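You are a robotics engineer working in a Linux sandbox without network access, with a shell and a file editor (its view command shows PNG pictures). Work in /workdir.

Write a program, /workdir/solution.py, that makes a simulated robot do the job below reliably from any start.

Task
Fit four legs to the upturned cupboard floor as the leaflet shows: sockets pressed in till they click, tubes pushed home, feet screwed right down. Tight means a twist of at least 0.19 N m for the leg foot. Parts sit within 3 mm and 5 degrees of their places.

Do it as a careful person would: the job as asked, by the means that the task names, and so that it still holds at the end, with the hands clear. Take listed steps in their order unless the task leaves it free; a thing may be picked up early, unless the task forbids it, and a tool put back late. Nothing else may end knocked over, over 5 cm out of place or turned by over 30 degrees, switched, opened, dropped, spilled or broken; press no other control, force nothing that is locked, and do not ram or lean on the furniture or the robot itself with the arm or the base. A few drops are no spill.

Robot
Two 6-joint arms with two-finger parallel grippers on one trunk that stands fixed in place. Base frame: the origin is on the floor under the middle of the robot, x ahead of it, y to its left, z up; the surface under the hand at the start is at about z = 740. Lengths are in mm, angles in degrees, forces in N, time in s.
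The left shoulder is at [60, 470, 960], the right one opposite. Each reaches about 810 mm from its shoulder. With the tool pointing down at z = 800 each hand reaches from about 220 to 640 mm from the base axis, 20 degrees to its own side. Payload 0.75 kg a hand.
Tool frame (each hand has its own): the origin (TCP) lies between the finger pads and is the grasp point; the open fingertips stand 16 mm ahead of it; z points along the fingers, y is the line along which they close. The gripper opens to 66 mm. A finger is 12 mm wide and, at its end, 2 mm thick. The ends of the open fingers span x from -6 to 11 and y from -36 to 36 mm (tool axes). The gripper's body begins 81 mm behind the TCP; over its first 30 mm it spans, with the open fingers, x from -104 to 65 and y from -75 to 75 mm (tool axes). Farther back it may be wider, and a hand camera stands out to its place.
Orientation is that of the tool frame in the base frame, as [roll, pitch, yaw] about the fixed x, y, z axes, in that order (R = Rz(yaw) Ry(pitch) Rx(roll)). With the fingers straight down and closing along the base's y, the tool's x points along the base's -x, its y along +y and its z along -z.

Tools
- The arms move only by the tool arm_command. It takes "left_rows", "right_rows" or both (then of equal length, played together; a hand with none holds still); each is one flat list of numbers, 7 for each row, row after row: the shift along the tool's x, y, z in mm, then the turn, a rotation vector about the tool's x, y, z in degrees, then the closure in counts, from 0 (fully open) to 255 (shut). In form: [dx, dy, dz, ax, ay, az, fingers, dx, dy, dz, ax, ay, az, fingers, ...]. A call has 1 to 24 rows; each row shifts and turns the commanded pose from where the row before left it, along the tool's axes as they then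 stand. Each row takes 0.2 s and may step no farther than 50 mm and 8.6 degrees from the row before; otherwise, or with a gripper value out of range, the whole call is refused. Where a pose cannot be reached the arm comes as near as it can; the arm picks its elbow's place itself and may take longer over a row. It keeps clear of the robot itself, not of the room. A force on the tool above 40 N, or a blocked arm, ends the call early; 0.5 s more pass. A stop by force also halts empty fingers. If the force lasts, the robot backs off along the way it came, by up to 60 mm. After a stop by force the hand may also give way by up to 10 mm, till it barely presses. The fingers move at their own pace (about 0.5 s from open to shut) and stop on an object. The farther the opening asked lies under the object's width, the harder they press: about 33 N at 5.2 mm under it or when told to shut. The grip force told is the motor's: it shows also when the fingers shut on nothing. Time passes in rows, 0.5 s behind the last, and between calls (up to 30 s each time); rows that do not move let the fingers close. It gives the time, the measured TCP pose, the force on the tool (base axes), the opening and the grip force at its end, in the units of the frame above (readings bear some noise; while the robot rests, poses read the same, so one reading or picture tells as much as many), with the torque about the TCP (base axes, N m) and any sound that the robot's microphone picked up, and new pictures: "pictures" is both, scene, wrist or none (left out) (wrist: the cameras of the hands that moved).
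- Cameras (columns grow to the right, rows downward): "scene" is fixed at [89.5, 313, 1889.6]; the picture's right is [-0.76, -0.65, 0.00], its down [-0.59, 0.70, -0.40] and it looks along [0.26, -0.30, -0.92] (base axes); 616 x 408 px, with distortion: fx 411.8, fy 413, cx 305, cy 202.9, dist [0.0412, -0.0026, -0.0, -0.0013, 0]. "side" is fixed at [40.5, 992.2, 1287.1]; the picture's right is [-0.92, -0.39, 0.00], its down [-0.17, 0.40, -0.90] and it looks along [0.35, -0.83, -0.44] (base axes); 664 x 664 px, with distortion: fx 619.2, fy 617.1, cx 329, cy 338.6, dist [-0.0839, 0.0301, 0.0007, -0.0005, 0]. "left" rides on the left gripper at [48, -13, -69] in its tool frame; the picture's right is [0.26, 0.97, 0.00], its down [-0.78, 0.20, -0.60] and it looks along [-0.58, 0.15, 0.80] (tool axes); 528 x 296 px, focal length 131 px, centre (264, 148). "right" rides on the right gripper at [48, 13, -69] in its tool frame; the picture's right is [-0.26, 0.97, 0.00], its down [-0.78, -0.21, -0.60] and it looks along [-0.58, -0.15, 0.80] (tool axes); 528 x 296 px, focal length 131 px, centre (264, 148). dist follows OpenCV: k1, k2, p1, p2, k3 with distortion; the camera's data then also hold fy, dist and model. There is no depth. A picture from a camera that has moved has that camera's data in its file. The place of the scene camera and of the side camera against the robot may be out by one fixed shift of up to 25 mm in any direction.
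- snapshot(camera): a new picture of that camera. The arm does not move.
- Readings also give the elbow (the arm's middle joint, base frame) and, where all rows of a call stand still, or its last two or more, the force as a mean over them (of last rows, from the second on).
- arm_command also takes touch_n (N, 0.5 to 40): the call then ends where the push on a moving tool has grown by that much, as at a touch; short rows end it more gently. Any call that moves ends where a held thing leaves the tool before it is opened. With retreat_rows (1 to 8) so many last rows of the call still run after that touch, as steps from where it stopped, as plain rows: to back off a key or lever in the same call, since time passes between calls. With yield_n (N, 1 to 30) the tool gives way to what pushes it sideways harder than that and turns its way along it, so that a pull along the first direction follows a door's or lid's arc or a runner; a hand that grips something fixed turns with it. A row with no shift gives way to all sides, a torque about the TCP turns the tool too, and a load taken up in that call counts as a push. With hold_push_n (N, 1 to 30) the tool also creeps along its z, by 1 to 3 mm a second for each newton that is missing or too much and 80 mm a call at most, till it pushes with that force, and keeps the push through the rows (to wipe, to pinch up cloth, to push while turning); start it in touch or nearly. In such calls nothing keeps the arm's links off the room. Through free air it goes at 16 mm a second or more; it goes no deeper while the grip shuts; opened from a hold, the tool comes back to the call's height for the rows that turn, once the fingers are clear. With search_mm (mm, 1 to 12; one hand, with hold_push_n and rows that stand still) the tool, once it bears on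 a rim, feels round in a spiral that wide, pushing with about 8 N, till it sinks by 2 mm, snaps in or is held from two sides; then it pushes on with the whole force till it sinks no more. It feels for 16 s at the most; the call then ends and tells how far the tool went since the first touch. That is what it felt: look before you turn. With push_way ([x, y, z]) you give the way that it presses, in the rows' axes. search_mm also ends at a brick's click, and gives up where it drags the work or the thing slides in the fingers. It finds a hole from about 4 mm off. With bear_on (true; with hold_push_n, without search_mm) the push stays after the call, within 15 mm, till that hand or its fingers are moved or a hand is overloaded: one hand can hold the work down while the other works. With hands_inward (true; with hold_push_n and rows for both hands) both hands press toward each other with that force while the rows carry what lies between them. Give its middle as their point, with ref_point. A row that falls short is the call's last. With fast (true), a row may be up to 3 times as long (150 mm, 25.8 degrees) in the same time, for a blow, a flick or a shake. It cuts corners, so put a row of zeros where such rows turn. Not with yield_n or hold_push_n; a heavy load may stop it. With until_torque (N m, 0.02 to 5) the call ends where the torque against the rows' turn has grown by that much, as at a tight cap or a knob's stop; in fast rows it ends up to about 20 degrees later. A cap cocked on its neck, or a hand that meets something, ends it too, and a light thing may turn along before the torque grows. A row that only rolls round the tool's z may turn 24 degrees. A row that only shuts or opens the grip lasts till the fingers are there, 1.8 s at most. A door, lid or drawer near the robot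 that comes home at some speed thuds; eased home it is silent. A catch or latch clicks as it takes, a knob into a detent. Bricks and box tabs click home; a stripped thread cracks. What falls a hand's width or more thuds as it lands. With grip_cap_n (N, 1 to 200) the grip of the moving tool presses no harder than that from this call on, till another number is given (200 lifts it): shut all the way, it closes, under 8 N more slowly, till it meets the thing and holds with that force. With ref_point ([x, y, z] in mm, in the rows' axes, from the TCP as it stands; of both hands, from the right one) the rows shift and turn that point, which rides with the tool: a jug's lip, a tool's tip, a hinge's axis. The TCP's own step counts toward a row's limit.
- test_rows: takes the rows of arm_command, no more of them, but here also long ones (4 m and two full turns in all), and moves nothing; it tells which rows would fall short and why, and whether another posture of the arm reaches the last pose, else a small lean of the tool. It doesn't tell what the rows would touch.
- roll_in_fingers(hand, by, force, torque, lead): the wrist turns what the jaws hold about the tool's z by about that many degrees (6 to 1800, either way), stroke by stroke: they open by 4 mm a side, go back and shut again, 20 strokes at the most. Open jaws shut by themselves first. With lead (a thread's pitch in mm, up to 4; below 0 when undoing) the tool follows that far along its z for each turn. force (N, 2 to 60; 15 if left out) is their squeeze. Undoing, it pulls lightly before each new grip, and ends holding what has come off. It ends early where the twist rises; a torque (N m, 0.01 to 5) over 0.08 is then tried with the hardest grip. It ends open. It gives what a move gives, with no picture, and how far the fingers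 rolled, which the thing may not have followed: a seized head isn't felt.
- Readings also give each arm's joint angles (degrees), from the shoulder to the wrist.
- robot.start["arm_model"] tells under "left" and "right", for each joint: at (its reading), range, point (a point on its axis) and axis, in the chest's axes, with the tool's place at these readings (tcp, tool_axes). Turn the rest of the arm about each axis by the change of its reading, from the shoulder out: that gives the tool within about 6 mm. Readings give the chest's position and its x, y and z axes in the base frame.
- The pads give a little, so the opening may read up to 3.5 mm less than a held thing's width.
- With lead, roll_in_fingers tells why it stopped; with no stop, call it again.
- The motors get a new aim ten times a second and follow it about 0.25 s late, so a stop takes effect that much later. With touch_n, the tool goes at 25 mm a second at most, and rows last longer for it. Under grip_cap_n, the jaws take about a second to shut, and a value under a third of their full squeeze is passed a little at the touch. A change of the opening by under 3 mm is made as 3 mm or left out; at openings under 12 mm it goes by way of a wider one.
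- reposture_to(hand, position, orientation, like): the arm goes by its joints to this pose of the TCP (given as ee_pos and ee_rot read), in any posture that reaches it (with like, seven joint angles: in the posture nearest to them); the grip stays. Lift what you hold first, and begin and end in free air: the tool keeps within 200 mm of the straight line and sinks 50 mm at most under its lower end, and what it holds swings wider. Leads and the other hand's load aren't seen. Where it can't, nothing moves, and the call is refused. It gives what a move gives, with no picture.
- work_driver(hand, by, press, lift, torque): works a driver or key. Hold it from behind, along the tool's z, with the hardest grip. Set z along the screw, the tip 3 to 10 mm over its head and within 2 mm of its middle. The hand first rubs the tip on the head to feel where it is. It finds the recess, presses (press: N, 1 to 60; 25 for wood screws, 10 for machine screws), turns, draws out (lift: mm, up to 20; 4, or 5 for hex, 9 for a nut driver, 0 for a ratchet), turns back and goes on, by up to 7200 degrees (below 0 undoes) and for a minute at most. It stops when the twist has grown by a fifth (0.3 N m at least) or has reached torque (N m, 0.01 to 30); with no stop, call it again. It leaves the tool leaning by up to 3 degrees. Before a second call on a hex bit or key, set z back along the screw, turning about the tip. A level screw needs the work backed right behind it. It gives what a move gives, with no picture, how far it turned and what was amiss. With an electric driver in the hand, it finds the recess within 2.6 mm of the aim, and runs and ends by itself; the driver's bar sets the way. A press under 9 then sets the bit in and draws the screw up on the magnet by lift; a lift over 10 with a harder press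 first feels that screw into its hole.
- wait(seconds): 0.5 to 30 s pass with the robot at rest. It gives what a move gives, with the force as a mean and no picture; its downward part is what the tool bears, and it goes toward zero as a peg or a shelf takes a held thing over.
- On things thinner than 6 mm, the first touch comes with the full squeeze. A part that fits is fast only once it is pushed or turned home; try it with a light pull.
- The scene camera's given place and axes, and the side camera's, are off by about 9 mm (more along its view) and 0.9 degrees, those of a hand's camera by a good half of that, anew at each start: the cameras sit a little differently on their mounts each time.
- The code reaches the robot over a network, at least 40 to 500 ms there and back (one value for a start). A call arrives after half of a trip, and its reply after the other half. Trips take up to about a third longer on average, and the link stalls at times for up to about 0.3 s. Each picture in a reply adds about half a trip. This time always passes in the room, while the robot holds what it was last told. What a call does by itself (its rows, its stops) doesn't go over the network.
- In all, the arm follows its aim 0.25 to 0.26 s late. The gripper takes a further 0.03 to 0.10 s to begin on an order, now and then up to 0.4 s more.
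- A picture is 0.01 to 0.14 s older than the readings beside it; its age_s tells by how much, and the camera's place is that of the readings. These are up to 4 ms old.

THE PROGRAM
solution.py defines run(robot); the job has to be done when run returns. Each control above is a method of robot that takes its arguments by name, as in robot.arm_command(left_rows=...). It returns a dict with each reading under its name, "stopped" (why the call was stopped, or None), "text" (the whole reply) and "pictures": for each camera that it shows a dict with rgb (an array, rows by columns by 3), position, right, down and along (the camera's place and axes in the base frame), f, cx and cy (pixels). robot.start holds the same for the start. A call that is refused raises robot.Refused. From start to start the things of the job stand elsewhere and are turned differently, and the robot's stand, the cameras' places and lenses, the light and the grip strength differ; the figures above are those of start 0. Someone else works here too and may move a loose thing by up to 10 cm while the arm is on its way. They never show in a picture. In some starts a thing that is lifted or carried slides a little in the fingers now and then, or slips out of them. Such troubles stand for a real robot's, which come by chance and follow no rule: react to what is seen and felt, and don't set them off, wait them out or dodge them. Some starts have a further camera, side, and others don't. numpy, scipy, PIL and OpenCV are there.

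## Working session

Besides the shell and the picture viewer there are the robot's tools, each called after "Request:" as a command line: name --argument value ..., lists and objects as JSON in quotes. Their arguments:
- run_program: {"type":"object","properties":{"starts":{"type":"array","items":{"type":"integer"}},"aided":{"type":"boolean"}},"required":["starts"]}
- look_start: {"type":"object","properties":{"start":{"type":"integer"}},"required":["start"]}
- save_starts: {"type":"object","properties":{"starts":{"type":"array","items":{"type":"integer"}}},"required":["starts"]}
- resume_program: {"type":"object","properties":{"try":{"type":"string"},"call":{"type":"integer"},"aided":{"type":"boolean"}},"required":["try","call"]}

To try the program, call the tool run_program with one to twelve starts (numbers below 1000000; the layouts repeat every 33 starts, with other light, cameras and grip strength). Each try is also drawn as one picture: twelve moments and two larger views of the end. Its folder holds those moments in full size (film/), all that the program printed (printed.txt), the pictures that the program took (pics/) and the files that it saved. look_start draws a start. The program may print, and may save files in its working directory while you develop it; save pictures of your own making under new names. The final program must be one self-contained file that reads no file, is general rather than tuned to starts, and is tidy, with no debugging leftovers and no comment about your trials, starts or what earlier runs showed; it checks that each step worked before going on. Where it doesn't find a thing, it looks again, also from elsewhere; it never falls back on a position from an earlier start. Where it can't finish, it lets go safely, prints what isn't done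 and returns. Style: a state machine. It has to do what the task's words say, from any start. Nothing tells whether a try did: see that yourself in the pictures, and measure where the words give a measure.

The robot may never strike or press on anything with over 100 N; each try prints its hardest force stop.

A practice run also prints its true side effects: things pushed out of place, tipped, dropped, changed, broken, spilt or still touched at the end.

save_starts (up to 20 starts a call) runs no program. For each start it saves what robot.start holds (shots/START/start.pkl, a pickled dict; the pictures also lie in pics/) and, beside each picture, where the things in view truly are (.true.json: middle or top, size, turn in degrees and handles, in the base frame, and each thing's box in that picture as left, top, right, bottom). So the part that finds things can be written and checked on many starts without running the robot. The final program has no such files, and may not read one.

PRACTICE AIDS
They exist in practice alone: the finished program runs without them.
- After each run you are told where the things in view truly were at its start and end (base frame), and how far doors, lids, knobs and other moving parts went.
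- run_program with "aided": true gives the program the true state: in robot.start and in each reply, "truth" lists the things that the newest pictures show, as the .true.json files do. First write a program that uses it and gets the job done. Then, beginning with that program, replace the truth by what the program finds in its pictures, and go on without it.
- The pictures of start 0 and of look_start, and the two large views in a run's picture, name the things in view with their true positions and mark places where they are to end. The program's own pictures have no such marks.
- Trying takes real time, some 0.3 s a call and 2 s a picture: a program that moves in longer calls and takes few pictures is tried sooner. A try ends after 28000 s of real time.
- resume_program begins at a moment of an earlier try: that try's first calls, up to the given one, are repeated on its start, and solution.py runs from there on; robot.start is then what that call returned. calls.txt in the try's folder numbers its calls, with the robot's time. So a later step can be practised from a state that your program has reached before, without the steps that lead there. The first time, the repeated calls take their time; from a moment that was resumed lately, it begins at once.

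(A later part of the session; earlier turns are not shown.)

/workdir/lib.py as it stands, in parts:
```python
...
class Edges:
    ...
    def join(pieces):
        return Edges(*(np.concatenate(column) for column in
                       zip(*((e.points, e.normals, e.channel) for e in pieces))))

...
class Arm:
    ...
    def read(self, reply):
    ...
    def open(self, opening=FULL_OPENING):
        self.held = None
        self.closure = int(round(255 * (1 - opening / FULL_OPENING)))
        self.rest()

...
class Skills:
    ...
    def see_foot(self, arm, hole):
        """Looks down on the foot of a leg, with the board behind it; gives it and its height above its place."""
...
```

Request:
run_program --starts '[0,8,9,18,28,19]' --aided true

```text
start 0: the program ran to its end; ended at 1877 s after 1031 calls; force stops 0; side effects: none; picture: runs/032_start0/film.png
truly, at the start (base frame, mm): leg tube middle [370.0, -288.0, 800.0], turned -32.0 degrees; leg tube middle [438.0, -185.0, 800.0], turned 93.0 degrees; leg tube middle [513.0, -230.0, 800.0], turned -90.0 degrees; leg tube middle [687.0, -216.0, 800.0], turned 116.0 degrees; leg socket middle [337.0, 345.0, 763.0], turned -90.0 degrees; leg foot middle [551.0, 469.0, 760.0], turned -7.0 degrees; leg socket middle [425.0, 345.0, 763.0], turned -90.0 degrees; leg foot middle [520.0, 565.0, 760.0], turned -49.0 degrees; leg socket middle [513.0, 345.0, 763.0], turned -90.0 degrees; leg foot middle [315.0, -378.0, 760.0], turned 99.0 degrees; leg socket middle [758.0, 349.0, 760.0], turned 98.0 degrees; leg foot middle [531.0, -339.0, 760.0], turned -80.0 degrees; cupboard floor panel middle [460.0, 59.0, 758.0], turned -90.0 degrees
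truly, at the end (base frame, mm): leg tube middle [281.0, -78.0, 823.0], turned -2.0 degrees; leg tube middle [451.0, -75.0, 823.0], turned -99.0 degrees; leg tube middle [446.0, 215.0, 823.0], turned 153.0 degrees; leg tube middle [276.0, 212.0, 823.0], turned 161.0 degrees; leg socket middle [451.0, -75.0, 765.0], turned 6.0 degrees; leg foot middle [446.0, 215.0, 878.0], turned 163.0 degrees; leg socket middle [275.0, 212.0, 765.0], turned -120.0 degrees; leg foot middle [520.0, 565.0, 760.0], turned -49.0 degrees; leg socket middle [445.0, 215.0, 765.0], turned 146.0 degrees; leg foot middle [315.0, -378.0, 760.0], turned 99.0 degrees; leg socket middle [281.0, -78.0, 765.0], turned -3.0 degrees; leg foot middle [451.0, -75.0, 878.0], turned 132.0 degrees; cupboard floor panel middle [363.0, 57.0, 758.0], turned -89.0 degrees; leaflet middle [802.0, 70.0, 873.0], turned -82.0 degrees
Not sure: the foot of leg 3 may not be tight
t1590 #878 SCREW: the fingers did not get down around the foot
t1709 #940 SCREW: the fingers did not get down around the foot
t1755 #967 SCREW: the fingers did not get down around the foot
t1877 #1031 SCREW: the fingers did not get down around the foot
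end t1877 calls 1031 legs [2, 2, 3, 3]

start 8: the program ran to its end; ended at 1433 s after 856 calls; force stops 14, the hardest at 56 N; side effects: leg tube1 is still touched; picture: runs/032_start8/film.png
truly, at the start (base frame, mm): leg tube middle [287.0, -193.0, 800.0], turned 151.0 degrees; leg tube middle [348.0, -277.0, 800.0], turned 66.0 degrees; leg tube middle [520.0, -389.0, 800.0], turned -134.0 degrees; leg tube middle [627.0, -430.0, 800.0], turned 98.0 degrees; leg socket middle [329.0, 294.0, 761.0], turned 34.0 degrees; leg foot middle [344.0, 412.0, 760.0], turned -101.0 degrees; leg socket middle [425.0, 245.0, 763.0], turned -90.0 degrees; leg foot middle [636.0, 139.0, 760.0], turned -94.0 degrees; leg socket middle [513.0, 245.0, 763.0], turned -90.0 degrees; leg foot middle [361.0, -439.0, 760.0], turned 89.0 degrees; leg socket middle [722.0, 293.0, 760.0], turned -113.0 degrees; leg foot middle [693.0, -320.0, 760.0], turned 101.0 degrees; cupboard floor panel middle [460.0, -41.0, 758.0], turned -90.0 degrees
truly, at the end (base frame, mm): leg tube middle [329.0, 107.0, 862.0], turned 158.0 degrees; leg tube middle [325.0, -172.0, 823.0], turned 51.0 degrees; leg tube middle [495.0, -176.0, 823.0], turned -14.0 degrees; leg tube middle [627.0, -430.0, 800.0], turned 98.0 degrees; leg socket middle [325.0, -172.0, 766.0], turned -111.0 degrees; leg foot middle [344.0, 412.0, 760.0], turned -101.0 degrees; leg socket middle [332.0, 118.0, 766.0], turned -90.0 degrees; leg foot middle [636.0, 139.0, 760.0], turned -94.0 degrees; leg socket middle [502.0, 113.0, 766.0], turned 165.0 degrees; leg foot middle [361.0, -439.0, 760.0], turned 89.0 degrees; leg socket middle [495.0, -176.0, 765.0], turned -59.0 degrees; leg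 foot middle [693.0, -320.0, 760.0], turned 101.0 degrees; cupboard floor panel middle [413.0, -40.0, 758.0], turned -91.0 degrees
t227 #124 PICK: the fingers did not close on the tube as they should
t336 #189 SLIDE: the fingers did not get down behind the panel
t737 #444 FIT: the socket does not go into its seat
t1432 #856 FIT: the tube does not go into its seat
end t1432 calls 856 legs [1, 2, 1, 2]

start 9: the program ran to its end; ended at 4419 s after 2155 calls; force stops 0; side effects: none; picture: runs/032_start9/film.png
truly, at the start (base frame, mm): leg tube middle [343.0, -243.0, 800.0], turned 2.0 degrees; leg tube middle [475.0, -280.0, 800.0], turned -90.0 degrees; leg tube middle [574.0, -326.0, 800.0], turned 120.0 degrees; leg tube middle [758.0, -352.0, 800.0], turned 82.0 degrees; leg socket middle [388.0, 356.0, 760.0], turned -126.0 degrees; leg foot middle [391.0, 468.0, 760.0], turned -100.0 degrees; leg socket middle [511.0, 345.0, 761.0], turned -99.0 degrees; leg foot middle [549.0, 479.0, 760.0], turned 153.0 degrees; leg socket middle [607.0, 349.0, 760.0], turned 132.0 degrees; leg foot middle [398.0, -454.0, 760.0], turned 80.0 degrees; leg socket middle [721.0, 309.0, 760.0], turned 45.0 degrees; leg foot middle [618.0, -427.0, 760.0], turned 31.0 degrees; cupboard floor panel middle [510.0, 9.0, 758.0], turned -90.0 degrees
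truly, at the end (base frame, mm): leg tube middle [354.0, -134.0, 823.0], turned 20.0 degrees; leg tube middle [524.0, -119.0, 823.0], turned 16.0 degrees; leg tube middle [329.0, 154.0, 823.0], turned -164.0 degrees; leg tube middle [498.0, 169.0, 823.0], turned 40.0 degrees; leg socket middle [328.0, 154.0, 765.0], turned -154.0 degrees; leg foot middle [391.0, 468.0, 760.0], turned -100.0 degrees; leg socket middle [354.0, -134.0, 765.0], turned 56.0 degrees; leg foot middle [549.0, 479.0, 760.0], turned 153.0 degrees; leg socket middle [498.0, 169.0, 765.0], turned 61.0 degrees; leg foot middle [398.0, -454.0, 760.0], turned 80.0 degrees; leg socket middle [523.0, -119.0, 765.0], turned 76.0 degrees; leg foot middle [618.0, -427.0, 760.0], turned 31.0 degrees
t660 #318 PICK: the fingers did not get down around the socket
Not done: foot of leg 1, foot of leg 2, foot of leg 3, foot of leg 4
Last trouble: the fingers did not get down around the socket
end t4419 calls 2155 legs [2, 2, 2, 2]

start 18: the program ran to its end; ended at 2677 s after 1453 calls; force stops 0; side effects: none; picture: runs/032_start18/film.png
truly, at the start (base frame, mm): leg tube middle [287.0, -280.0, 800.0], turned -90.0 degrees; leg tube middle [375.0, -280.0, 800.0], turned -90.0 degrees; leg tube middle [463.0, -280.0, 800.0], turned -90.0 degrees; leg tube middle [622.0, -234.0, 800.0], turned 29.0 degrees; leg socket middle [287.0, 295.0, 763.0], turned -90.0 degrees; leg foot middle [303.0, 451.0, 760.0], turned 19.0 degrees; leg socket middle [375.0, 295.0, 763.0], turned -90.0 degrees; leg foot middle [549.0, 420.0, 760.0], turned -90.0 degrees; leg socket middle [460.0, 435.0, 760.0], turned 79.0 degrees; leg foot middle [633.0, -330.0, 760.0], turned -92.0 degrees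; leg socket middle [594.0, 342.0, 761.0], turned -38.0 degrees; leg foot middle [336.0, -364.0, 760.0], turned -118.0 degrees; cupboard floor panel middle [410.0, 9.0, 758.0], turned -90.0 degrees; leaflet middle [729.0, 39.0, 873.0], turned -99.0 degrees
truly, at the end (base frame, mm): leg tube middle [305.0, 164.0, 823.0], turned -122.0 degrees; leg tube middle [309.0, -126.0, 823.0], turned 5.0 degrees; leg tube middle [479.0, -124.0, 823.0], turned 16.0 degrees; leg tube middle [474.0, 168.0, 827.0], turned -85.0 degrees; leg socket middle [305.0, 164.0, 765.0], turned -107.0 degrees; leg foot middle [305.0, 164.0, 878.0], turned -80.0 degrees; leg socket middle [309.0, -126.0, 765.0], turned -120.0 degrees; leg foot middle [474.0, 168.0, 883.0], turned 79.0 degrees; leg socket middle [475.0, 167.0, 770.0], turned -60.0 degrees; leg foot middle [479.0, -124.0, 890.0], turned 28.0 degrees; leg socket middle [479.0, -123.0, 765.0], turned -58.0 degrees; leg foot middle [309.0, -126.0, 878.0], turned 5.0 degrees; cupboard floor panel middle [392.0, 9.0, 758.0], turned -89.0 degrees; leaflet middle [729.0, 39.0, 873.0], turned -99.0 degrees
t1008 #553 SLIDE: the fingers did not get down behind the panel
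t1124 #614 SLIDE: the fingers did not get down behind the panel
t1410 #767 SCREW: the fingers did not get down around the foot
Not sure: the foot of leg 3 may not be tight
Not sure: the foot of leg 1 may not be tight
t2677 #1453 SCREW: the fingers did not get down around the foot
end t2677 calls 1453 legs [3, 3, 3, 3]

start 28: the program ran to its end; ended at 1454 s after 855 calls; force stops 0; side effects: none; picture: runs/032_start28/film.png
truly, at the start (base frame, mm): leg tube middle [307.0, -409.0, 800.0], turned 170.0 degrees; leg tube middle [397.0, -359.0, 800.0], turned 72.0 degrees; leg tube middle [463.0, -280.0, 800.0], turned -90.0 degrees; leg tube middle [573.0, -129.0, 800.0], turned -5.0 degrees; leg socket middle [287.0, 295.0, 763.0], turned -90.0 degrees; leg foot middle [469.0, 459.0, 760.0], turned 133.0 degrees; leg socket middle [375.0, 295.0, 763.0], turned -90.0 degrees; leg foot middle [333.0, 397.0, 760.0], turned 145.0 degrees; leg socket middle [463.0, 295.0, 763.0], turned -90.0 degrees; leg foot middle [611.0, -372.0, 760.0], turned 105.0 degrees; leg socket middle [619.0, 315.0, 760.0], turned -120.0 degrees; leg foot middle [507.0, -377.0, 760.0], turned 149.0 degrees; cupboard floor panel middle [410.0, 9.0, 758.0], turned -90.0 degrees
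truly, at the end (base frame, mm): leg tube middle [315.0, 166.0, 823.0], turned -101.0 degrees; leg tube middle [317.0, -124.0, 823.0], turned 117.0 degrees; leg tube middle [486.0, -122.0, 823.0], turned 172.0 degrees; leg tube middle [485.0, 167.0, 823.0], turned -145.0 degrees; leg socket middle [314.0, 166.0, 765.0], turned -90.0 degrees; leg foot middle [469.0, 459.0, 760.0], turned 133.0 degrees; leg socket middle [316.0, -124.0, 765.0], turned -118.0 degrees; leg foot middle [333.0, 397.0, 760.0], turned 145.0 degrees; leg socket middle [484.0, 167.0, 765.0], turned 164.0 degrees; leg foot middle [486.0, -122.0, 878.0], turned 46.0 degrees; leg socket middle [486.0, -123.0, 765.0], turned 151.0 degrees; leg foot middle [463.0, -415.0, 760.0], turned 149.0 degrees; cupboard floor panel middle [401.0, 11.0, 758.0], turned -90.0 degrees; leaflet middle [747.0, -20.0, 873.0], turned -81.0 degrees
t702 #414 PICK: the fingers did not get down around the tube
t1219 #723 SCREW: the fingers did not get down around the foot
t1417 #831 SCREW: the fingers did not get down around the foot
t1453 #855 SCREW: the fingers did not get down around the foot
end t1453 calls 855 legs [2, 2, 2, 3]

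start 19: the program ran to its end; ended at 2422 s after 1307 calls; force stops 0; side effects: none; picture: runs/032_start19/film.png
truly, at the start (base frame, mm): leg tube middle [337.0, -180.0, 800.0], turned -90.0 degrees; leg tube middle [447.0, -280.0, 800.0], turned 72.0 degrees; leg tube middle [584.0, -278.0, 800.0], turned 173.0 degrees; leg tube middle [716.0, -198.0, 800.0], turned 120.0 degrees; leg socket middle [337.0, 395.0, 763.0], turned -90.0 degrees; leg foot middle [396.0, 488.0, 760.0], turned 169.0 degrees; leg socket middle [425.0, 395.0, 763.0], turned -90.0 degrees; leg foot middle [409.0, 610.0, 760.0], turned 62.0 degrees; leg socket middle [513.0, 395.0, 763.0], turned -90.0 degrees; leg foot middle [337.0, -265.0, 760.0], turned 105.0 degrees; leg socket middle [663.0, 257.0, 760.0], turned 84.0 degrees; leg foot middle [374.0, -388.0, 760.0], turned -141.0 degrees; cupboard floor panel middle [460.0, 109.0, 758.0], turned -90.0 degrees
truly, at the end (base frame, mm): leg tube middle [269.0, -53.0, 823.0], turned -140.0 degrees; leg tube middle [439.0, -51.0, 823.0], turned 154.0 degrees; leg tube middle [438.0, 238.0, 823.0], turned 82.0 degrees; leg tube middle [267.0, 238.0, 823.0], turned 149.0 degrees; leg socket middle [269.0, -53.0, 765.0], turned -65.0 degrees; leg foot middle [438.0, 238.0, 878.0], turned -17.0 degrees; leg socket middle [268.0, 237.0, 765.0], turned -136.0 degrees; leg foot middle [409.0, 610.0, 760.0], turned 62.0 degrees; leg socket middle [438.0, 238.0, 765.0], turned 147.0 degrees; leg foot middle [269.0, -53.0, 878.0], turned 83.0 degrees; leg socket middle [439.0, -52.0, 765.0], turned 116.0 degrees; leg foot middle [439.0, -51.0, 880.0], turned 114.0 degrees; cupboard floor panel middle [353.0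, 82.0, 758.0], turned -90.0 degrees; leaflet middle [816.0, 140.0, 873.0], turned -92.0 degrees
Not sure: the foot of leg 3 may not be tight
Not sure: the foot of leg 2 may not be tight
t2179 #1177 SCREW: the fingers did not get down around the foot
t2219 #1200 SCREW: the fingers did not get down around the foot
t2299 #1244 SCREW: the fingers did not get down around the foot
t2422 #1307 SCREW: the fingers did not get down around the foot
end t2422 calls 1307 legs [2, 3, 3, 3]
```

```bash
cd /workdir; grep -h 'raised' runs/032_start*/log.txt | awk '{printf "%s ", $3}'; echo; n=$(grep -n '=== SCREW' runs/032_start0/log.txt | sed -n 5p | cut -d: -f1); sed -n "$((n-26)),$((n+36))p" runs/032_start0/log.txt | grep -v 'see_panel' | cut -c1-175
```

```text
1.46 -1.24 0.94 0.25 0.29 -1.85 1.52 -0.99 2.04 -1.54 0.04 -1.12 
 621 1123.8 l rest<open                  P  450.5  219.3 894.6 z  -0.6  -0.2 q6  155 F   4.4  -2.2  -1.1 M -0.11 e [-0.2 -1.0 -1.4 -0.0  0.7 -0.4] g 65.8  
 622 1126.1 l advance<let_go             P  451.0  218.9 925.6 z  -0.8  -0.2 q6  155 F   0.0   0.1  -4.8 M -0.06 e [-0.2 -1.7 -1.3  0.0  0.3 -0.3] g 65.8  
=== CHOOSE call 622 t 1126 
=== SCREW call 622 t 1126 
 623 1127.2 l rest<open                  P  451.1  218.8 926.0 z  -0.7  -0.3 q6  155 F   0.3  -0.1  -4.5 M -0.06 e [-0.2 -1.7 -1.4  0.1  0.4 -0.3] g 65.8  
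 624 1129.5 l travel<go                  P  450.3  221.2 924.1 z  -0.4   0.2 q6  100 F   9.5  -5.1   0.4 M -0.07 e [-0.2 -1.4 -0.9  0.0  0.7 -0.7] g 65.8  
 625 1132.0 l hook<settle                P  449.3  220.4 937.9 z   0.7  -0.2 q6   99 F   0.8  -0.9   3.8 M  0.13 e [ 0.0 -0.0 -1.0 -0.1  0.7 -0.3] g 65.8  
 626 1134.3 l hook<settle                P  450.4  217.5 930.8 z  -0.2  -0.2 q6   99 F   1.0  -0.8   1.8 M  0.10 e [ 0.1 -0.4 -0.7  0.2  0.6 -0.0] g 65.8  
 627 1135.2 l look<see_foot              P  450.4  217.6 930.6 z  -0.2  -0.2 q6   99 F   0.4  -0.6   2.6 M  0.10 e [ 0.1 -0.4 -0.7  0.2  0.6 -0.0] g 65.8  
       TRUE tube(445,215,823.0 t0 y-153) foot(445,215,879.5 t0 y-6) sock(445,215,765.5 t0 y150) pane(363,57,758.0 t0 y-89)
       see_foot 0.3s ('foot(449.0,219.9,879.6 t0.0)', '1.0', 'share 1.00')
 628 1139.0 l roll<grip_foot             P  450.6  219.6 929.0 z  -0.3   0.2 q6 -158 F   1.1  -0.9   1.6 M -0.09 e [-0.0 -0.5 -0.8 -0.1  0.6 -0.8] g 65.8  
 629 1141.3 l hook<settle                P  448.8  218.9 924.6 z   0.1  -0.2 q6 -160 F  -0.5  -1.5   2.5 M  0.11 e [ 0.1 -0.2 -0.5  0.1  0.2 -0.1] g 65.8  
 630 1142.8 l advance<advance_to         P  449.6  218.5 917.2 z   0.1  -0.3 q6 -160 F   0.7  -1.4   3.1 M  0.10 e [ 0.0 -0.3 -0.4  0.1  0.3 -0.2] g 65.8  
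 631 1144.0 l trim<advance_to            P  448.7  220.8 915.5 z  -0.1   0.3 q6 -160 F   1.1  -1.1   2.3 M -0.01 e [ 0.0 -0.4 -0.6 -0.0  0.6 -0.2] g 65.8  
 632 1145.5 l advance<advance_to         P  448.9  220.5 909.8 z  -0.1   0.3 q6 -160 F   1.1  -0.1   2.4 M  0.00 e [ 0.0 -0.4 -0.4 -0.0  0.0 -0.2] g 65.8  
 633 1147.0 l advance<advance_to         P  449.4  220.1 903.0 z  -0.0   0.2 q6 -159 F   0.0   0.3   2.1 M -0.03 e [ 0.0 -0.4 -0.3  0.0 -0.0 -0.3] g 65.8  
 634 1148.5 l advance<advance_to         P  449.5  220.0 895.7 z  -0.1   0.3 q6 -160 F   0.6  -2.1   3.5 M  0.02 e [ 0.0 -0.5 -0.1  0.0 -0.2 -0.2] g 65.8  
 635 1150.3 l rest<shut                  P  449.0  220.4 894.7 z   0.1   0.2 q6 -160 F   0.3  -0.5   5.0 M  0.08 e [ 0.0 -0.3 -0.6 -0.0  0.3 -0.2] g 53.8  
 636 1152.0 l press<screw                P  449.0  220.5 894.3 z   0.3   0.1 q6 -160 F   0.7  -0.7  16.5 M -0.03 e [ 0.1  1.1  0.0  0.0  0.5 -0.1] g 53.8  
 637 1155.9 l roll<screw                 P  449.5  219.5 892.8 z   0.2   0.1 q6  155 F   0.8  -1.5  15.1 M  0.13 e [0.1 0.8 0.2 0.2 0.5 0.4] g 53.8  
 638 1157.6 l relax<let_go               P  449.6  219.5 893.1 z   0.3   0.1 q6  155 F   2.6  -1.4   2.5 M -0.07 e [-0.2 -0.7 -1.1 -0.1  0.5 -0.5] g 53.8  
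 639 1158.9 l rest<open                  P  450.5  218.9 893.0 z   0.6  -0.2 q6  155 F   3.1  -1.7   1.1 M -0.07 e [-0.3 -0.7 -1.1 -0.0  0.9 -0.5] g 65.8  
 640 1160.8 l advance<let_go             P  449.1  219.8 920.7 z  -0.1   0.2 q6  155 F   1.0   0.7  -5.1 M -0.07 e [-0.2 -1.6 -1.5 -0.1  0.6 -0.5] g 65.8  
=== CHOOSE call 640 t 1161 
=== SCREW call 640 t 1161 
 641 1161.8 l rest<open                  P  449.2  219.6 921.1 z   0.0   0.1 q6  155 F   0.6   0.2  -4.9 M -0.08 e [-0.3 -1.6 -1.5 -0.0  0.6 -0.5] g 65.8  
 642 1164.4 l travel<go                  P  447.3  220.5 923.4 z  -0.7   0.5 q6  100 F  -0.4   0.4  -3.2 M -0.07 e [ 0.1 -1.3 -1.3 -0.0  0.5 -0.6] g 65.8  
 643 1166.8 l hook<settle                P  452.8  219.0 938.2 z   0.8  -0.4 q6   99 F  -2.1   0.6   1.4 M  0.09 e [ 0.2 -0.5 -0.4 -0.0  0.3  0.1] g 65.8  
 644 1169.0 l hook<settle                P  448.7  219.6 931.2 z  -0.1  -0.1 q6   99 F  -2.5   0.4   1.8 M  0.12 e [ 0.2 -0.2 -0.9  0.1  0.5  0.1] g 65.8  
 645 1169.8 l look<see_foot              P  448.7  219.7 931.1 z  -0.1  -0.1 q6   99 F  -2.1   0.8   2.1 M  0.09 e [ 0.2 -0.2 -0.9  0.1  0.5  0.1] g 65.8  
       TRUE tube(446,215,823.0 t0 y21) foot(446,215,878.5 t0 y40) sock(445,215,765.5 t0 y150) pane(363,57,758.0 t0 y-89)
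       see_foot 0.3s ('foot(449.9,220.0,878.4 t0.0)', '-0.2', 'share 1.00')
 646 1171.8 l roll<grip_foot             P  449.1  221.6 929.5 z  -0.2   0.3 q6   47 F  -3.0   2.0   1.4 M -0.07 e [ 0.1 -0.4 -0.9 -0.2  0.4 -0.4] g 65.8  
 647 1173.9 l hook<settle                P  450.7  219.1 922.4 z   0.1  -0.4 q6   46 F  -0.8   0.1   2.6 M  0.11 e [ 0.1 -0.3 -0.7  0.1  0.3  0.1] g 65.8  
 648 1175.4 l advance<advance_to         P  451.1  219.0 915.8 z   0.2  -0.4 q6   46 F   0.8  -1.0   2.6 M  0.11 e [ 0.1 -0.3 -0.6  0.0  0.3  0.1] g 65.8  
 649 1176.7 l trim<advance_to            P  448.0  220.9 912.8 z  -0.6   0.1 q6   46 F  -1.3   0.2   1.3 M  0.05 e [ 0.1 -0.4 -1.0  0.1  0.6  0.0] g 65.8  
 650 1178.2 l advance<advance_to         P  450.2  220.1 909.5 z  -0.0  -0.0 q6   46 F   1.6  -0.7   3.2 M  0.00 e [ 0.1 -0.3 -0.5 -0.1  0.1  0.1] g 65.8  
 651 1179.7 l advance<advance_to         P  450.1  220.0 901.2 z  -0.1  -0.0 q6   46 F   0.8  -0.9   1.8 M  0.05 e [ 0.1 -0.3 -0.6 -0.1  0.2  0.1] g 65.8  
 652 1181.2 l advance<advance_to         P  450.8  219.7 893.8 z  -0.1  -0.1 q6   46 F   0.3  -1.2   3.2 M  0.04 e [ 0.1 -0.5 -0.4 -0.0  0.1 -0.0] g 65.8  
 653 1183.2 l rest<shut                  P  449.5  219.9 891.5 z  -0.1  -0.1 q6   46 F  -0.8   0.2   2.1 M -0.09 e [ 0.1 -0.4 -1.0 -0.0  0.6  0.0] g 52.9  
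 654 1185.5 l press<screw                P  449.9  219.7 890.6 z   0.1  -0.1 q6   46 F   2.3  -1.4  22.0 M -0.09 e [ 0.1  1.5  0.3  0.1  0.6 -0.0] g 52.9  
 655 1187.2 l press<screw                P  449.9  219.6 890.3 z   0.1  -0.1 q6   46 F  -1.0   0.3  30.0 M -0.05 e [0.1 2.7 1.0 0.1 0.6 0.0] g 52.8  
 656 1188.9 l press<screw                P  449.9  219.5 890.2 z   0.1  -0.1 q6   46 F  -2.9   1.3  33.6 M  0.03 e [0.1 3.1 1.2 0.1 0.5 0.0] g 52.8  
 657 1190.3 l roll<screw                 P  450.0  219.6 890.1 z   0.1  -0.1 q6   90 F  -0.0  -0.8  34.4 M  0.09 e [0.1 3.0 1.3 0.2 0.4 0.5] g 52.8  
 658 1191.6 l roll<twist                 P  450.0  219.6 890.2 z   0.1  -0.1 q6   90 F   0.3  -0.5  34.9 M  0.07 e [0.1 3.0 1.3 0.2 0.4 0.0] g 52.8  
 659 1194.9 l twist<screw                P  450.3  219.8 890.1 z   0.2  -0.0 q6  150 F  -1.2   0.0  32.8 M  0.06 e [0.1 3.0 1.3 0.0 0.5 0.2] g 52.8  
       twist 0.0s False
 660 1197.4 l relax<let_go               P  450.1  219.7 890.9 z   0.1  -0.1 q6  150 F  -0.4   0.8   0.1 M -0.08 e [-0.3 -0.8 -1.1  0.1  0.4 -0.4] g 52.7  
 661 1198.5 l rest<open                  P  450.2  219.6 891.0 z   0.1  -0.1 q6  150 F  -0.6   1.0  -0.7 M -0.12 e [-0.3 -0.8 -1.0  0.1  0.3 -0.4] g 65.8  
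 662 1200.4 l advance<let_go             P  449.0  220.3 917.7 z  -0.2   0.2 q6  150 F   0.5   0.0  -4.2 M  0.11 e [-0.2 -1.6 -1.9 -0.1  0.7 -0.2] g 65.8  
=== CHOOSE call 662 t 1200 
=== SCREW call 662 t 1200 
 663 1201.5 l rest<open                  P  449.1  220.2 918.1 z  -0.1   0.1 q6  150 F   0.3  -0.4  -4.9 M  0.12 e [-0.2 -1.5 -1.9 -0.0  0.8 -0.3] g 65.8  
 664 1203.8 l travel<go                  P  447.7  220.6 922.4 z  -0.8   0.4 q6  100 F   5.5  -2.4  -1.9 M -0.15 e [ 0.0 -1.4 -1.3  0.2  0.6 -0.9] g 65.8  
 665 1206.3 l hook<settle                P  452.1  219.4 939.4 z   1.0  -0.6 q6   99 F  -0.1  -0.8   3.5 M  0.05 e [ 0.1 -0.1 -0.9  0.2  0.6 -0.3] g 65.8  
 666 1208.4 l hook<settle                P  449.9  219.8 930.2 z  -0.3   0.3 q6   99 F  -2.4   0.5   2.1 M  0.12 e [ 0.2 -0.3 -0.9  0.2  0.4 -0.2] g 65.8  
 667 1209.3 l look<see_foot              P  449.9  219.8 930.1 z  -0.3   0.3 q6   99 F  -2.3   0.6   1.2 M  0.11 e [ 0.2 -0.3 -0.9  0.2  0.4 -0.2] g 65.8  
       TRUE tube(446,215,823.0 t0 y-75) foot(446,215,878.5 t0 y-65) sock(445,215,765.5 t0 y149) pane(363,57,758.0 t0 y-89)
       see_foot 0.3s ('foot(449.2,220.1,878.2 t0.1)', '-0.2', 'share 1.00')
```

```bash
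cd /workdir; for s in 0 18 28 19; do echo "start $s"; grep -A0 'twist<screw\|twist 0' runs/032_start$s/log.txt | awk '/twist<screw/{printf "%s Fz%s M%s ", $3, $17, $19} /twist 0/{printf "%s | ", $3}'; echo; done; ls runs | grep 030; sed -n '/^RESUME/,$p' runs/030_start13/solution.py 2>/dev/null | head -40
```

```text
start 0
l Fz32.8 M0.06 False | l Fz34.7 M0.06 False | l Fz34.1 M0.10 False | l Fz34.6 M0.06 False | r Fz35.5 M0.08 False | 
start 18
r Fz34.5 M-0.08 True | l Fz32.1 M0.04 False | l Fz35.6 M0.04 False | l Fz33.9 M0.03 False | l Fz33.6 M0.07 False | l Fz35.3 M0.03 False | l Fz33.4 M0.04 False | l Fz32.5 M0.05 False | l Fz34.5 M0.01 False | 
start 28

start 19
l Fz34.7 M0.14 False | l Fz36.3 M0.15 False | l Fz33.1 M0.09 False | l Fz33.9 M0.16 False | r Fz32.8 M0.05 False | r Fz32.2 M0.04 False | r Fz34.5 M0.04 False | r Fz37.5 M-0.01 False | 
030_start13
RESUME=('029_start13', 476, 'CHOOSE')
_b = backward
def backward(s, T):
    q = _b(s, T)
    if abs(q[3]) > 90: q[3] -= 180*np.sign(q[3]); q[4] = -q[4]; q[5] = (q[5] + 360) % 360 - 180
    return q
def rel(arm, hole, tag):
    ms = []
    for k in range(3):
        r = arm.follow([], 0, rest=1, **({'pictures': 'wrist'} if k == 2 else {})); ms.append(r[arm.side + '_moment'][2])
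    T = {t['name'].split()[-1][:4]: t for t in DEV.truth if np.linalg.norm(np.array(t['centre'][:2]) - hole[:2]) < 25}
    y = {k: t['yaw'] for k, t in T.items()}
    note('#### %s q6 %.1f e6 %.2f M %s Fz %.1f' % (tag, arm.q[5], (arm.aim - arm.q)[5], np.round(ms, 2).tolist(), arm.force[2]), y, 'rel %.1f' % ((y.get('foot', 0) - y.get('tube', 0)) % 360), arm.heard)
def body(job, state):
    L, R = job.arms; w = job.world; sk = job.skills
    foot = np.array([454.0, -71.0, 877.4]); park(R, job.planner)
    hole = np.array([454.0, -71.0, 834.0])
    T = pose(tool_down(bearing(L, hole), 88), hole)
    L.open(); L.travel([L.calibration.joints(shifted(backed_off(T, 60), UP * 170))]); L.anchor()
    L.travel([L.calibration.joints(shifted(backed_off(T, 60), UP * z)) for z in (110, 50, 5)])
    L.settle(backed_off(T, 50), T[:3, 2], tolerance=1.5); L.look()
    L.advance_to(T[:3, 3], T[:3, 2], 5); L.look()
    L.shut(); L.look()
    tool = pose(tool_down(bearing(R, foot)) @ rot_z(-40), foot + UP * 17.5)
    R.travel([R.calibration.joints(shifted(tool, UP * 150)), R.calibration.joints(shifted(tool, UP * 40))])
    R.settle(backed_off(tool, 27), tolerance=0.8); R.advance_to(tool[:3, 3], -UP, 5)
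    R.roll(-6); rel(R, hole, 'free-'); R.roll(6); rel(R, hole, 'free+')
    R.shut(); R.press(10); rel(R, hole, 'start')
    for a in [-3] * 4 + [-10, -10] + [4] * 4 + [3] * 14:
        R.roll(a); rel(R, hole, 'roll %d' % a)
        if 'crack' in R.heard: break
def run(robot): dev_run(robot, body)
```

```bash
cd /workdir; cat d2.py; ls -d runs/03* runs/029*; grep -h '####' runs/030*/log.txt | cut -c1-170 | head -50
```

```text
RESUME=('025_start9',114)
def body(job,state):
    try: job.skills.pick(job.grasp)
    except Trouble as t: print(t)
    arm=job.grasp.arm
    arm.look(); arm.advance(UP*30,8); arm.look(); print(arm.opening)
def run(robot): dev_run(robot,body)
runs/029_start0
runs/029_start13
runs/029_start18
runs/029_start19
runs/029_start8
runs/029_start9
runs/030_start13
runs/031_start13
runs/031_start18
runs/031_start8
runs/031_start9
runs/032_start0
runs/032_start18
runs/032_start19
runs/032_start28
runs/032_start8
runs/032_start9
#### free- q6 -44.6 e6 -0.59 M [-0.1, -0.08, -0.12] Fz 2.2 {'tube': 77.0, 'sock': -30.0, 'foot': -99.0} rel 184.0 snap
#### free+ q6 -39.8 e6 0.60 M [0.1, 0.12, 0.1] Fz 0.8 {'tube': 77.0, 'sock': -30.0, 'foot': -99.0} rel 184.0 snap
#### start q6 -39.4 e6 0.10 M [0.15, 0.13, 0.13] Fz 10.5 {'tube': 77.0, 'sock': -30.0, 'foot': -99.0} rel 184.0 snap
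#### roll -3 q6 -41.6 e6 -0.76 M [-0.34, -0.29, -0.27] Fz 10.5 {'tube': 77.0, 'sock': -30.0, 'foot': -97.0} rel 186.0 snap
#### roll -3 q6 -44.9 e6 -0.43 M [-0.27, -0.27, -0.25] Fz 6.4 {'tube': 77.0, 'sock': -30.0, 'foot': -93.0} rel 190.0 snap
#### roll -3 q6 -47.7 e6 -0.65 M [-0.23, -0.22, -0.22] Fz 10.8 {'tube': 77.0, 'sock': -30.0, 'foot': -91.0} rel 192.0 snap
#### roll -3 q6 -50.7 e6 -0.60 M [-0.25, -0.2, -0.24] Fz 10.8 {'tube': 77.0, 'sock': -30.0, 'foot': -88.0} rel 195.0 snap
#### roll -10 q6 -60.7 e6 -0.66 M [-0.18, -0.17, -0.17] Fz 11.3 {'tube': 77.0, 'sock': -30.0, 'foot': -78.0} rel 205.0 snap
#### roll -10 q6 -71.0 e6 -0.36 M [-0.18, -0.11, -0.15] Fz 10.6 {'tube': 77.0, 'sock': -30.0, 'foot': -67.0} rel 216.0 snap
#### roll 4 q6 -67.4 e6 0.09 M [0.15, 0.13, 0.12] Fz 6.9 {'tube': 77.0, 'sock': -30.0, 'foot': -71.0} rel 212.0 snap
#### roll 4 q6 -63.6 e6 0.27 M [0.17, 0.15, 0.14] Fz 9.2 {'tube': 77.0, 'sock': -30.0, 'foot': -75.0} rel 208.0 snap
#### roll 4 q6 -59.9 e6 0.60 M [0.15, 0.18, 0.18] Fz 10.3 {'tube': 77.0, 'sock': -30.0, 'foot': -79.0} rel 204.0 snap
#### roll 4 q6 -55.9 e6 0.58 M [0.15, 0.15, 0.13] Fz 10.5 {'tube': 77.0, 'sock': -30.0, 'foot': -83.0} rel 200.0 snap
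#### roll 3 q6 -52.8 e6 0.49 M [0.18, 0.19, 0.22] Fz 9.5 {'tube': 77.0, 'sock': -30.0, 'foot': -86.0} rel 197.0 snap
#### roll 3 q6 -49.7 e6 0.36 M [0.24, 0.21, 0.21] Fz 9.8 {'tube': 77.0, 'sock': -30.0, 'foot': -89.0} rel 194.0 snap
#### roll 3 q6 -47.1 e6 0.77 M [0.28, 0.29, 0.27] Fz 9.2 {'tube': 77.0, 'sock': -30.0, 'foot': -91.0} rel 192.0 snap
#### roll 3 q6 -44.2 e6 0.88 M [0.3, 0.28, 0.25] Fz 5.1 {'tube': 77.0, 'sock': -30.0, 'foot': -94.0} rel 189.0 snap
#### roll 3 q6 -41.0 e6 0.66 M [0.36, 0.37, 0.35] Fz 8.6 {'tube': 77.0, 'sock': -30.0, 'foot': -97.0} rel 186.0 snap
#### roll 3 q6 -38.3 e6 0.95 M [0.41, 0.39, 0.37] Fz 10.2 {'tube': 77.0, 'sock': -30.0, 'foot': -100.0} rel 183.0 snap
#### roll 3 q6 -35.4 e6 1.09 M [0.46, 0.45, 0.45] Fz 10.1 {'tube': 77.0, 'sock': -30.0, 'foot': -103.0} rel 180.0 snap
#### roll 3 q6 -32.3 e6 1.00 M [0.48, 0.45, 0.46] Fz 10.5 {'tube': 77.0, 'sock': -30.0, 'foot': -106.0} rel 177.0 snap
#### roll 3 q6 -29.4 e6 1.11 M [0.44, 0.42, 0.47] Fz 5.7 {'tube': 77.0, 'sock': -30.0, 'foot': -109.0} rel 174.0 snap
#### roll 3 q6 -26.4 e6 1.11 M [0.49, 0.47, 0.45] Fz 5.4 {'tube': 77.0, 'sock': -30.0, 'foot': -112.0} rel 171.0 snap
#### roll 3 q6 -23.8 e6 1.47 M [0.71, 0.7, 0.66] Fz 9.3 {'tube': 75.0, 'sock': -30.0, 'foot': -114.0} rel 171.0 snap
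#### roll 3 q6 -20.6 e6 1.30 M [0.55, 0.53, 0.5] Fz 5.1 {'tube': 72.0, 'sock': -30.0, 'foot': -117.0} rel 171.0 snap
#### roll 3 q6 -17.7 e6 1.42 M [0.66, 0.63, 0.58] Fz 5.1 {'tube': 69.0, 'sock': -30.0, 'foot': -120.0} rel 171.0 snap
#### roll 3 q6 -14.4 e6 1.11 M [0.69, 0.59, 0.6] Fz 6.6 {'tube': 66.0, 'sock': -30.0, 'foot': -123.0} rel 171.0 snap
```

```bash
cd /workdir; cat > thr.py <<'E'
"""Relative yaw of foot and tube at each look of see_foot."""
import re, sys, glob, collections, numpy as np
for f in sorted(sum((glob.glob('runs/%s*/log.txt' % a) for a in sys.argv[1:]), [])):
    L = open(f).read().split('\n'); seq = collections.OrderedDict(); key = None
    for i, l in enumerate(L):
        if 'look<see_foot' in l and 'TRUE' in L[i + 1]:
            P = [float(x) for x in l.split(' P ')[1].split()[:2]]
            T = {k: (float(x), float(y), float(z), int(t), int(w)) for k, x, y, z, t, w in re.findall(r'(\w{4})\((-?\d+),(-?\d+),([\d.]+) t(\d+) y(-?\d+)', L[i + 1]) if k == 'pane' or np.hypot(float(x) - P[0], float(y) - P[1]) < 30}
            if 'foot' in T and 'tube' in T:
                key = (T['foot'][0] > T['pane'][0], T['foot'][1] > T['pane'][1]) if 'pane' in T else key
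                s = seq.setdefault(key, dict(r0=T['foot'][4] - T['tube'][4], out=[], side=l.split()[2]))
                s['out'].append('%.1f/%d%s' % (T['foot'][2], (T['foot'][4] - T['tube'][4] - s['r0']) % 360, '(t%d)' % T['tube'][3] if T['tube'][3] > 1 else ''))
        elif key in seq:
            if 'roll<screw' in l: seq[key]['out'].append('[%s]' % re.search(r'F\s+\S+\s+\S+\s+(\S+)', l).group(1).split('.')[0])
            if re.match(r'\s+twist ', l): seq[key]['out'].append(l.split()[2][0])
            if '!!!' in l: seq[key]['out'].append('!')
            if 'pop' in l: seq[key]['out'].append('POP')
    print(f)
    for k, s in seq.items(): print('  ', s['side'], ' '.join(s['out']))
E
python3 thr.py 032; grep -A1 'look<see_foot' runs/029_start13/log.txt | grep TRUE | head -2
```

```text
runs/032_start0/log.txt
   l 889.5/0 [15] 886.5/50 [14] 883.5/100 [13] 879.5/152 [15] 878.5/24 [34] F 878.5/15 [17] 878.5/15 [33] F 878.5/15 [15] 878.5/15 [34] F 878.5/15 [18] 878.5/14 [34] F 878.5/14 [15]
   r 890.0/0 [18] 886.5/51 ! 886.5/51 [17] 883.5/102 [15] 879.5/152 ! 879.5/152 ! 879.5/152 [18] 878.5/24 [35] F 878.5/15 !
runs/032_start18/log.txt
   r 890.0/0 [14] 886.5/51 [14] 883.5/101 [12] 879.5/151 ! 879.5/151 [16] 878.5/22 [33] T
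   l 890.0/0 [13] 886.5/53 [13] 883.5/104 [14] 879.5/155 [12] 878.5/23 [31] F 878.5/14 [17] 878.5/14 [32] F 878.5/13 [18] 878.5/13 [34] F 878.5/13 [15] 878.5/13 [33] F 878.5/13 [17]
   l 890.0/0 [9] 886.5/54 [12] 883.5/105 [9] 879.5/158 [14] 878.5/20 [34] F 878.5/14 [14] 878.5/14 [32] F 878.5/15 [16] 878.5/14 [33] F 878.5/14 [15] 878.5/14 [34] F 878.5/14 [17]
   r 889.5/0 !
runs/032_start19/log.txt
   l 890.0/0 [15] 886.5/53 [11] 883.5/107 [14] 879.5/158 [15] 878.5/23 [32] F 878.5/15 [16] 878.5/15 [34] F 878.5/15 [15] 878.5/15 [35] F 878.5/15 [16] 878.5/15 [35] F 878.5/13 [14]
   r 889.5/0 [12] 886.5/51 [15] 883.5/104 [16] 879.5/156 [16] 878.5/23 [31] F 878.5/15 [17] 878.5/15 [35] F 878.5/13 [17] 878.5/12 [34] F 878.5/13 [17] 878.5/13 [36] F 878.5/12 [17]
   r 890.0/0 ! 890.0/0 ! 890.0/0 [15] 886.5/53 ! 886.5/53 [14] 883.5/104 [17] 879.5/155 !
runs/032_start28/log.txt
   r 890.0/0 ! 890.0/0 [13] 886.5/51 [16] 883.5/101 [17] 879.5/151 [15] 878.5/23 ! 878.5/23 !
runs/032_start8/log.txt
runs/032_start9/log.txt
       TRUE tube(453,-74,823.0 t0 y-15) sock(453,-75,765.5 t0 y-29) foot(453,-74,890.0 t0 y156) pane(366,58,758.0 t0 y-89)
       TRUE tube(452,-75,823.0 t0 y77) sock(453,-75,765.5 t0 y-30) foot(452,-75,878.5 t0 y-98) pane(366,58,758.0 t0 y-89)
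```

```bash
cd /workdir; cat > tb.py <<'E'
"""Lines before the n-th trouble(s) of a log."""
import sys
name, pat, k = sys.argv[1], sys.argv[2], int(sys.argv[3]); which = [int(a) for a in sys.argv[4:]]
L = [l for l in open('runs/%s/log.txt' % name.replace('_', '_start')).read().split('\n') if 'see_panel' not in l]
idx = [i for i, l in enumerate(L) if '!!!' in l and pat in l]
for n, i in enumerate(idx):
    if not which or n in which: print('\n'.join(' '.join(l.split())[:170] for l in L[i - k:i + 1]))
E
python3 tb.py 032_0 'get down' 9 0 1; python3 tb.py 032_28 'get down around the foot' 8 0;  python3 tb.py 032_19 'get down around the foot' 8 0
```

```text
872 1581.6 r hook<settle P 453.3 -73.8 930.6 z 0.0 0.2 q6 -86 F 3.1 2.1 3.4 M 0.08 e [ 0.2 -0.2 -1.3 0.1 0.8 0.4] g 65.8
873 1582.5 r look<see_foot P 453.3 -73.8 930.3 z 0.0 0.2 q6 -86 F 2.8 2.3 3.0 M 0.07 e [ 0.2 -0.2 -1.4 0.1 0.8 0.4] g 65.8
TRUE tube(451,-75,823.0 t0 y-167) sock(451,-75,765.5 t0 y6) foot(451,-75,886.5 t0 y100) pane(363,57,758.0 t0 y-89)
see_foot 0.3s ('foot(451.0,-72.6,884.2 t0.0)', '7.5', 'share 1.00')
874 1584.5 r roll<grip_foot P 452.1 -73.9 927.9 z -0.5 -0.2 q6 -152 F -4.7 -4.7 -0.5 M -0.11 e [ 0.2 -0.7 -0.9 0.0 0.2 -0.2] g 65.8
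875 1585.8 r trim<settle P 451.7 -73.3 928.0 z -0.6 0.0 q6 -153 F -2.8 -3.1 0.0 M -0.08 e [ 0.2 -0.5 -1.1 0.2 0.3 -0.2] g 65.8
876 1587.3 r advance<advance_to P 452.8 -71.7 923.7 z -0.3 0.4 q6 -153 F 3.7 3.8 3.0 M -0.10 e [ 0.2 -0.6 -0.4 0.2 0.2 -0.1] g 65.8
877 1588.6 r trim<advance_to P 449.6 -73.4 918.9 z -1.2 -0.0 q6 -153 F 6.0 6.3 1.9 M -0.08 e [ 0.2 -0.6 -1.3 0.0 0.9 -0.0] g 65.8
878 1590.1 r advance<advance_to P 451.0 -71.5 918.4 z -0.9 0.4 q6 -153 F 1.7 1.7 2.6 M -0.05 e [ 0.2 -0.6 -0.2 -0.0 -0.0 0.1] g 65.8
!!! TROUBLE the fingers did not get down around the foot
934 1699.5 r look<see_foot P 453.0 -72.5 934.8 z 0.5 0.2 q6 -86 F 1.6 0.7 3.1 M 0.00 e [ 0.1 -0.3 -0.7 0.4 0.4 -0.1] g 66.0
TRUE tube(451,-75,823.0 t0 y-177) sock(451,-75,765.5 t0 y6) foot(451,-75,879.5 t0 y-169) pane(363,57,758.0 t0 y-89)
see_foot 0.4s ('foot(451.4,-72.8,877.0 t0.0)', '0.4', 'share 1.00')
935 1701.5 r roll<grip_foot P 451.8 -73.0 929.9 z -0.1 -0.1 q6 -153 F 2.3 2.3 1.9 M -0.11 e [ 0.1 -0.7 -1.0 0.2 0.5 -0.3] g 66.0
936 1703.6 r hook<settle P 451.1 -72.0 917.0 z -0.0 0.1 q6 -153 F 5.9 6.5 2.8 M 0.06 e [ 0.1 -0.7 -1.2 0.2 0.8 0.1] g 66.0
937 1705.3 r advance<advance_to P 450.8 -72.5 909.1 z -0.0 0.1 q6 -153 F 3.5 3.3 0.2 M 0.03 e [ 0.1 -0.5 -1.4 0.2 0.9 0.1] g 66.0
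938 1707.0 r advance<advance_to P 451.5 -71.5 903.8 z 0.2 0.4 q6 -153 F 3.1 3.9 2.1 M 0.07 e [ 0.1 -0.4 -1.0 0.1 0.7 0.1] g 66.0
939 1708.3 r trim<advance_to P 449.7 -73.5 903.2 z -0.2 -0.2 q6 -153 F -3.2 -3.3 0.4 M 0.00 e [ 0.1 -0.4 -1.2 -0.1 0.6 0.0] g 66.0
940 1709.7 r advance<advance_to P 451.8 -71.9 902.1 z 0.3 0.2 q6 -153 F 1.5 1.4 2.2 M 0.02 e [ 0.1 -0.4 -0.4 -0.1 0.1 0.0] g 66.0
!!! TROUBLE the fingers did not get down around the foot
see_foot 0.3s ('foot(494.0,-119.1,887.5 t0.1)', '9.8', 'share 1.00')
717 1210.9 r roll<grip_foot P 492.3 -120.9 930.0 z -0.6 -0.6 q6 -157 F -6.6 -5.7 -0.7 M -0.12 e [ 0.2 -0.8 -0.4 0.1 -0.3 -0.2] g 66.0
718 1212.1 r trim<settle P 493.2 -118.6 929.5 z -0.1 -0.1 q6 -157 F -7.8 -6.6 -1.3 M -0.04 e [ 0.1 -0.7 -0.6 0.2 -0.2 -0.2] g 66.0
719 1213.7 r advance<advance_to P 493.7 -117.9 923.0 z 0.1 -0.1 q6 -157 F 3.1 2.3 2.5 M -0.09 e [ 0.1 -0.7 -0.1 0.3 -0.5 -0.2] g 66.0
720 1214.9 r trim<advance_to P 492.6 -119.0 919.0 z -0.3 -0.3 q6 -157 F 5.2 4.3 2.2 M -0.07 e [ 0.1 -0.8 -0.8 -0.2 0.1 -0.2] g 66.0
721 1216.5 r advance<advance_to P 493.6 -118.0 912.0 z 0.2 0.1 q6 -157 F 5.4 4.6 1.9 M -0.07 e [ 0.1 -0.6 -1.1 -0.2 0.4 -0.0] g 66.0
722 1217.6 r trim<advance_to P 493.3 -120.5 911.9 z 0.1 -0.6 q6 -157 F -6.7 -5.6 -1.3 M 0.02 e [ 0.1 -0.5 -1.1 -0.0 0.2 0.1] g 66.0
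723 1219.2 r advance<advance_to P 496.8 -117.4 908.2 z 1.0 0.2 q6 -157 F 0.7 0.5 2.9 M 0.04 e [ 0.1 -0.5 -0.1 -0.1 0.1 0.1] g 66.0
!!! TROUBLE the fingers did not get down around the foot
TRUE tube(439,-52,823.0 t0 y173) sock(439,-52,765.5 t0 y117) foot(439,-52,890.0 t0 y-22) pane(353,82,758.0 t0 y-90)
see_foot 0.2s ('foot(438.4,-51.6,887.8 t0.0)', '10.9', 'share 1.00')
1172 2171.3 r roll<grip_foot P 439.3 -51.1 933.6 z 0.3 0.7 q6 -156 F 13.3 15.2 1.7 M -0.08 e [ 0.4 -1.2 -2.6 -0.0 1.9 -0.0] g 66.0
1173 2173.7 r hook<settle P 437.7 -51.6 932.9 z 0.2 -0.2 q6 -157 F 1.7 0.0 -0.8 M 0.07 e [ 0.3 -1.2 -2.0 0.2 1.3 0.5] g 66.0
1174 2175.2 r advance<advance_to P 438.2 -50.5 924.6 z 0.2 0.1 q6 -157 F 10.3 12.7 2.0 M 0.08 e [ 0.3 -1.3 -2.0 0.1 1.6 0.2] g 66.0
1175 2176.5 r trim<advance_to P 436.9 -52.8 922.9 z -0.2 -0.6 q6 -157 F 4.3 4.4 -1.6 M 0.08 e [ 0.3 -1.3 -2.2 -0.2 1.5 0.3] g 66.0
1176 2178.0 r advance<advance_to P 439.2 -50.9 923.1 z 0.6 -0.1 q6 -157 F -0.1 -2.0 -0.2 M 0.06 e [ 0.3 -1.4 -0.9 0.1 0.6 0.3] g 66.0
1177 2179.5 r advance<advance_to P 440.2 -50.2 918.5 z 0.8 0.1 q6 -157 F 7.0 6.4 2.5 M -0.07 e [ 0.3 -1.4 -0.4 0.1 0.5 0.1] g 66.0
!!! TROUBLE the fingers did not get down around the foot
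```

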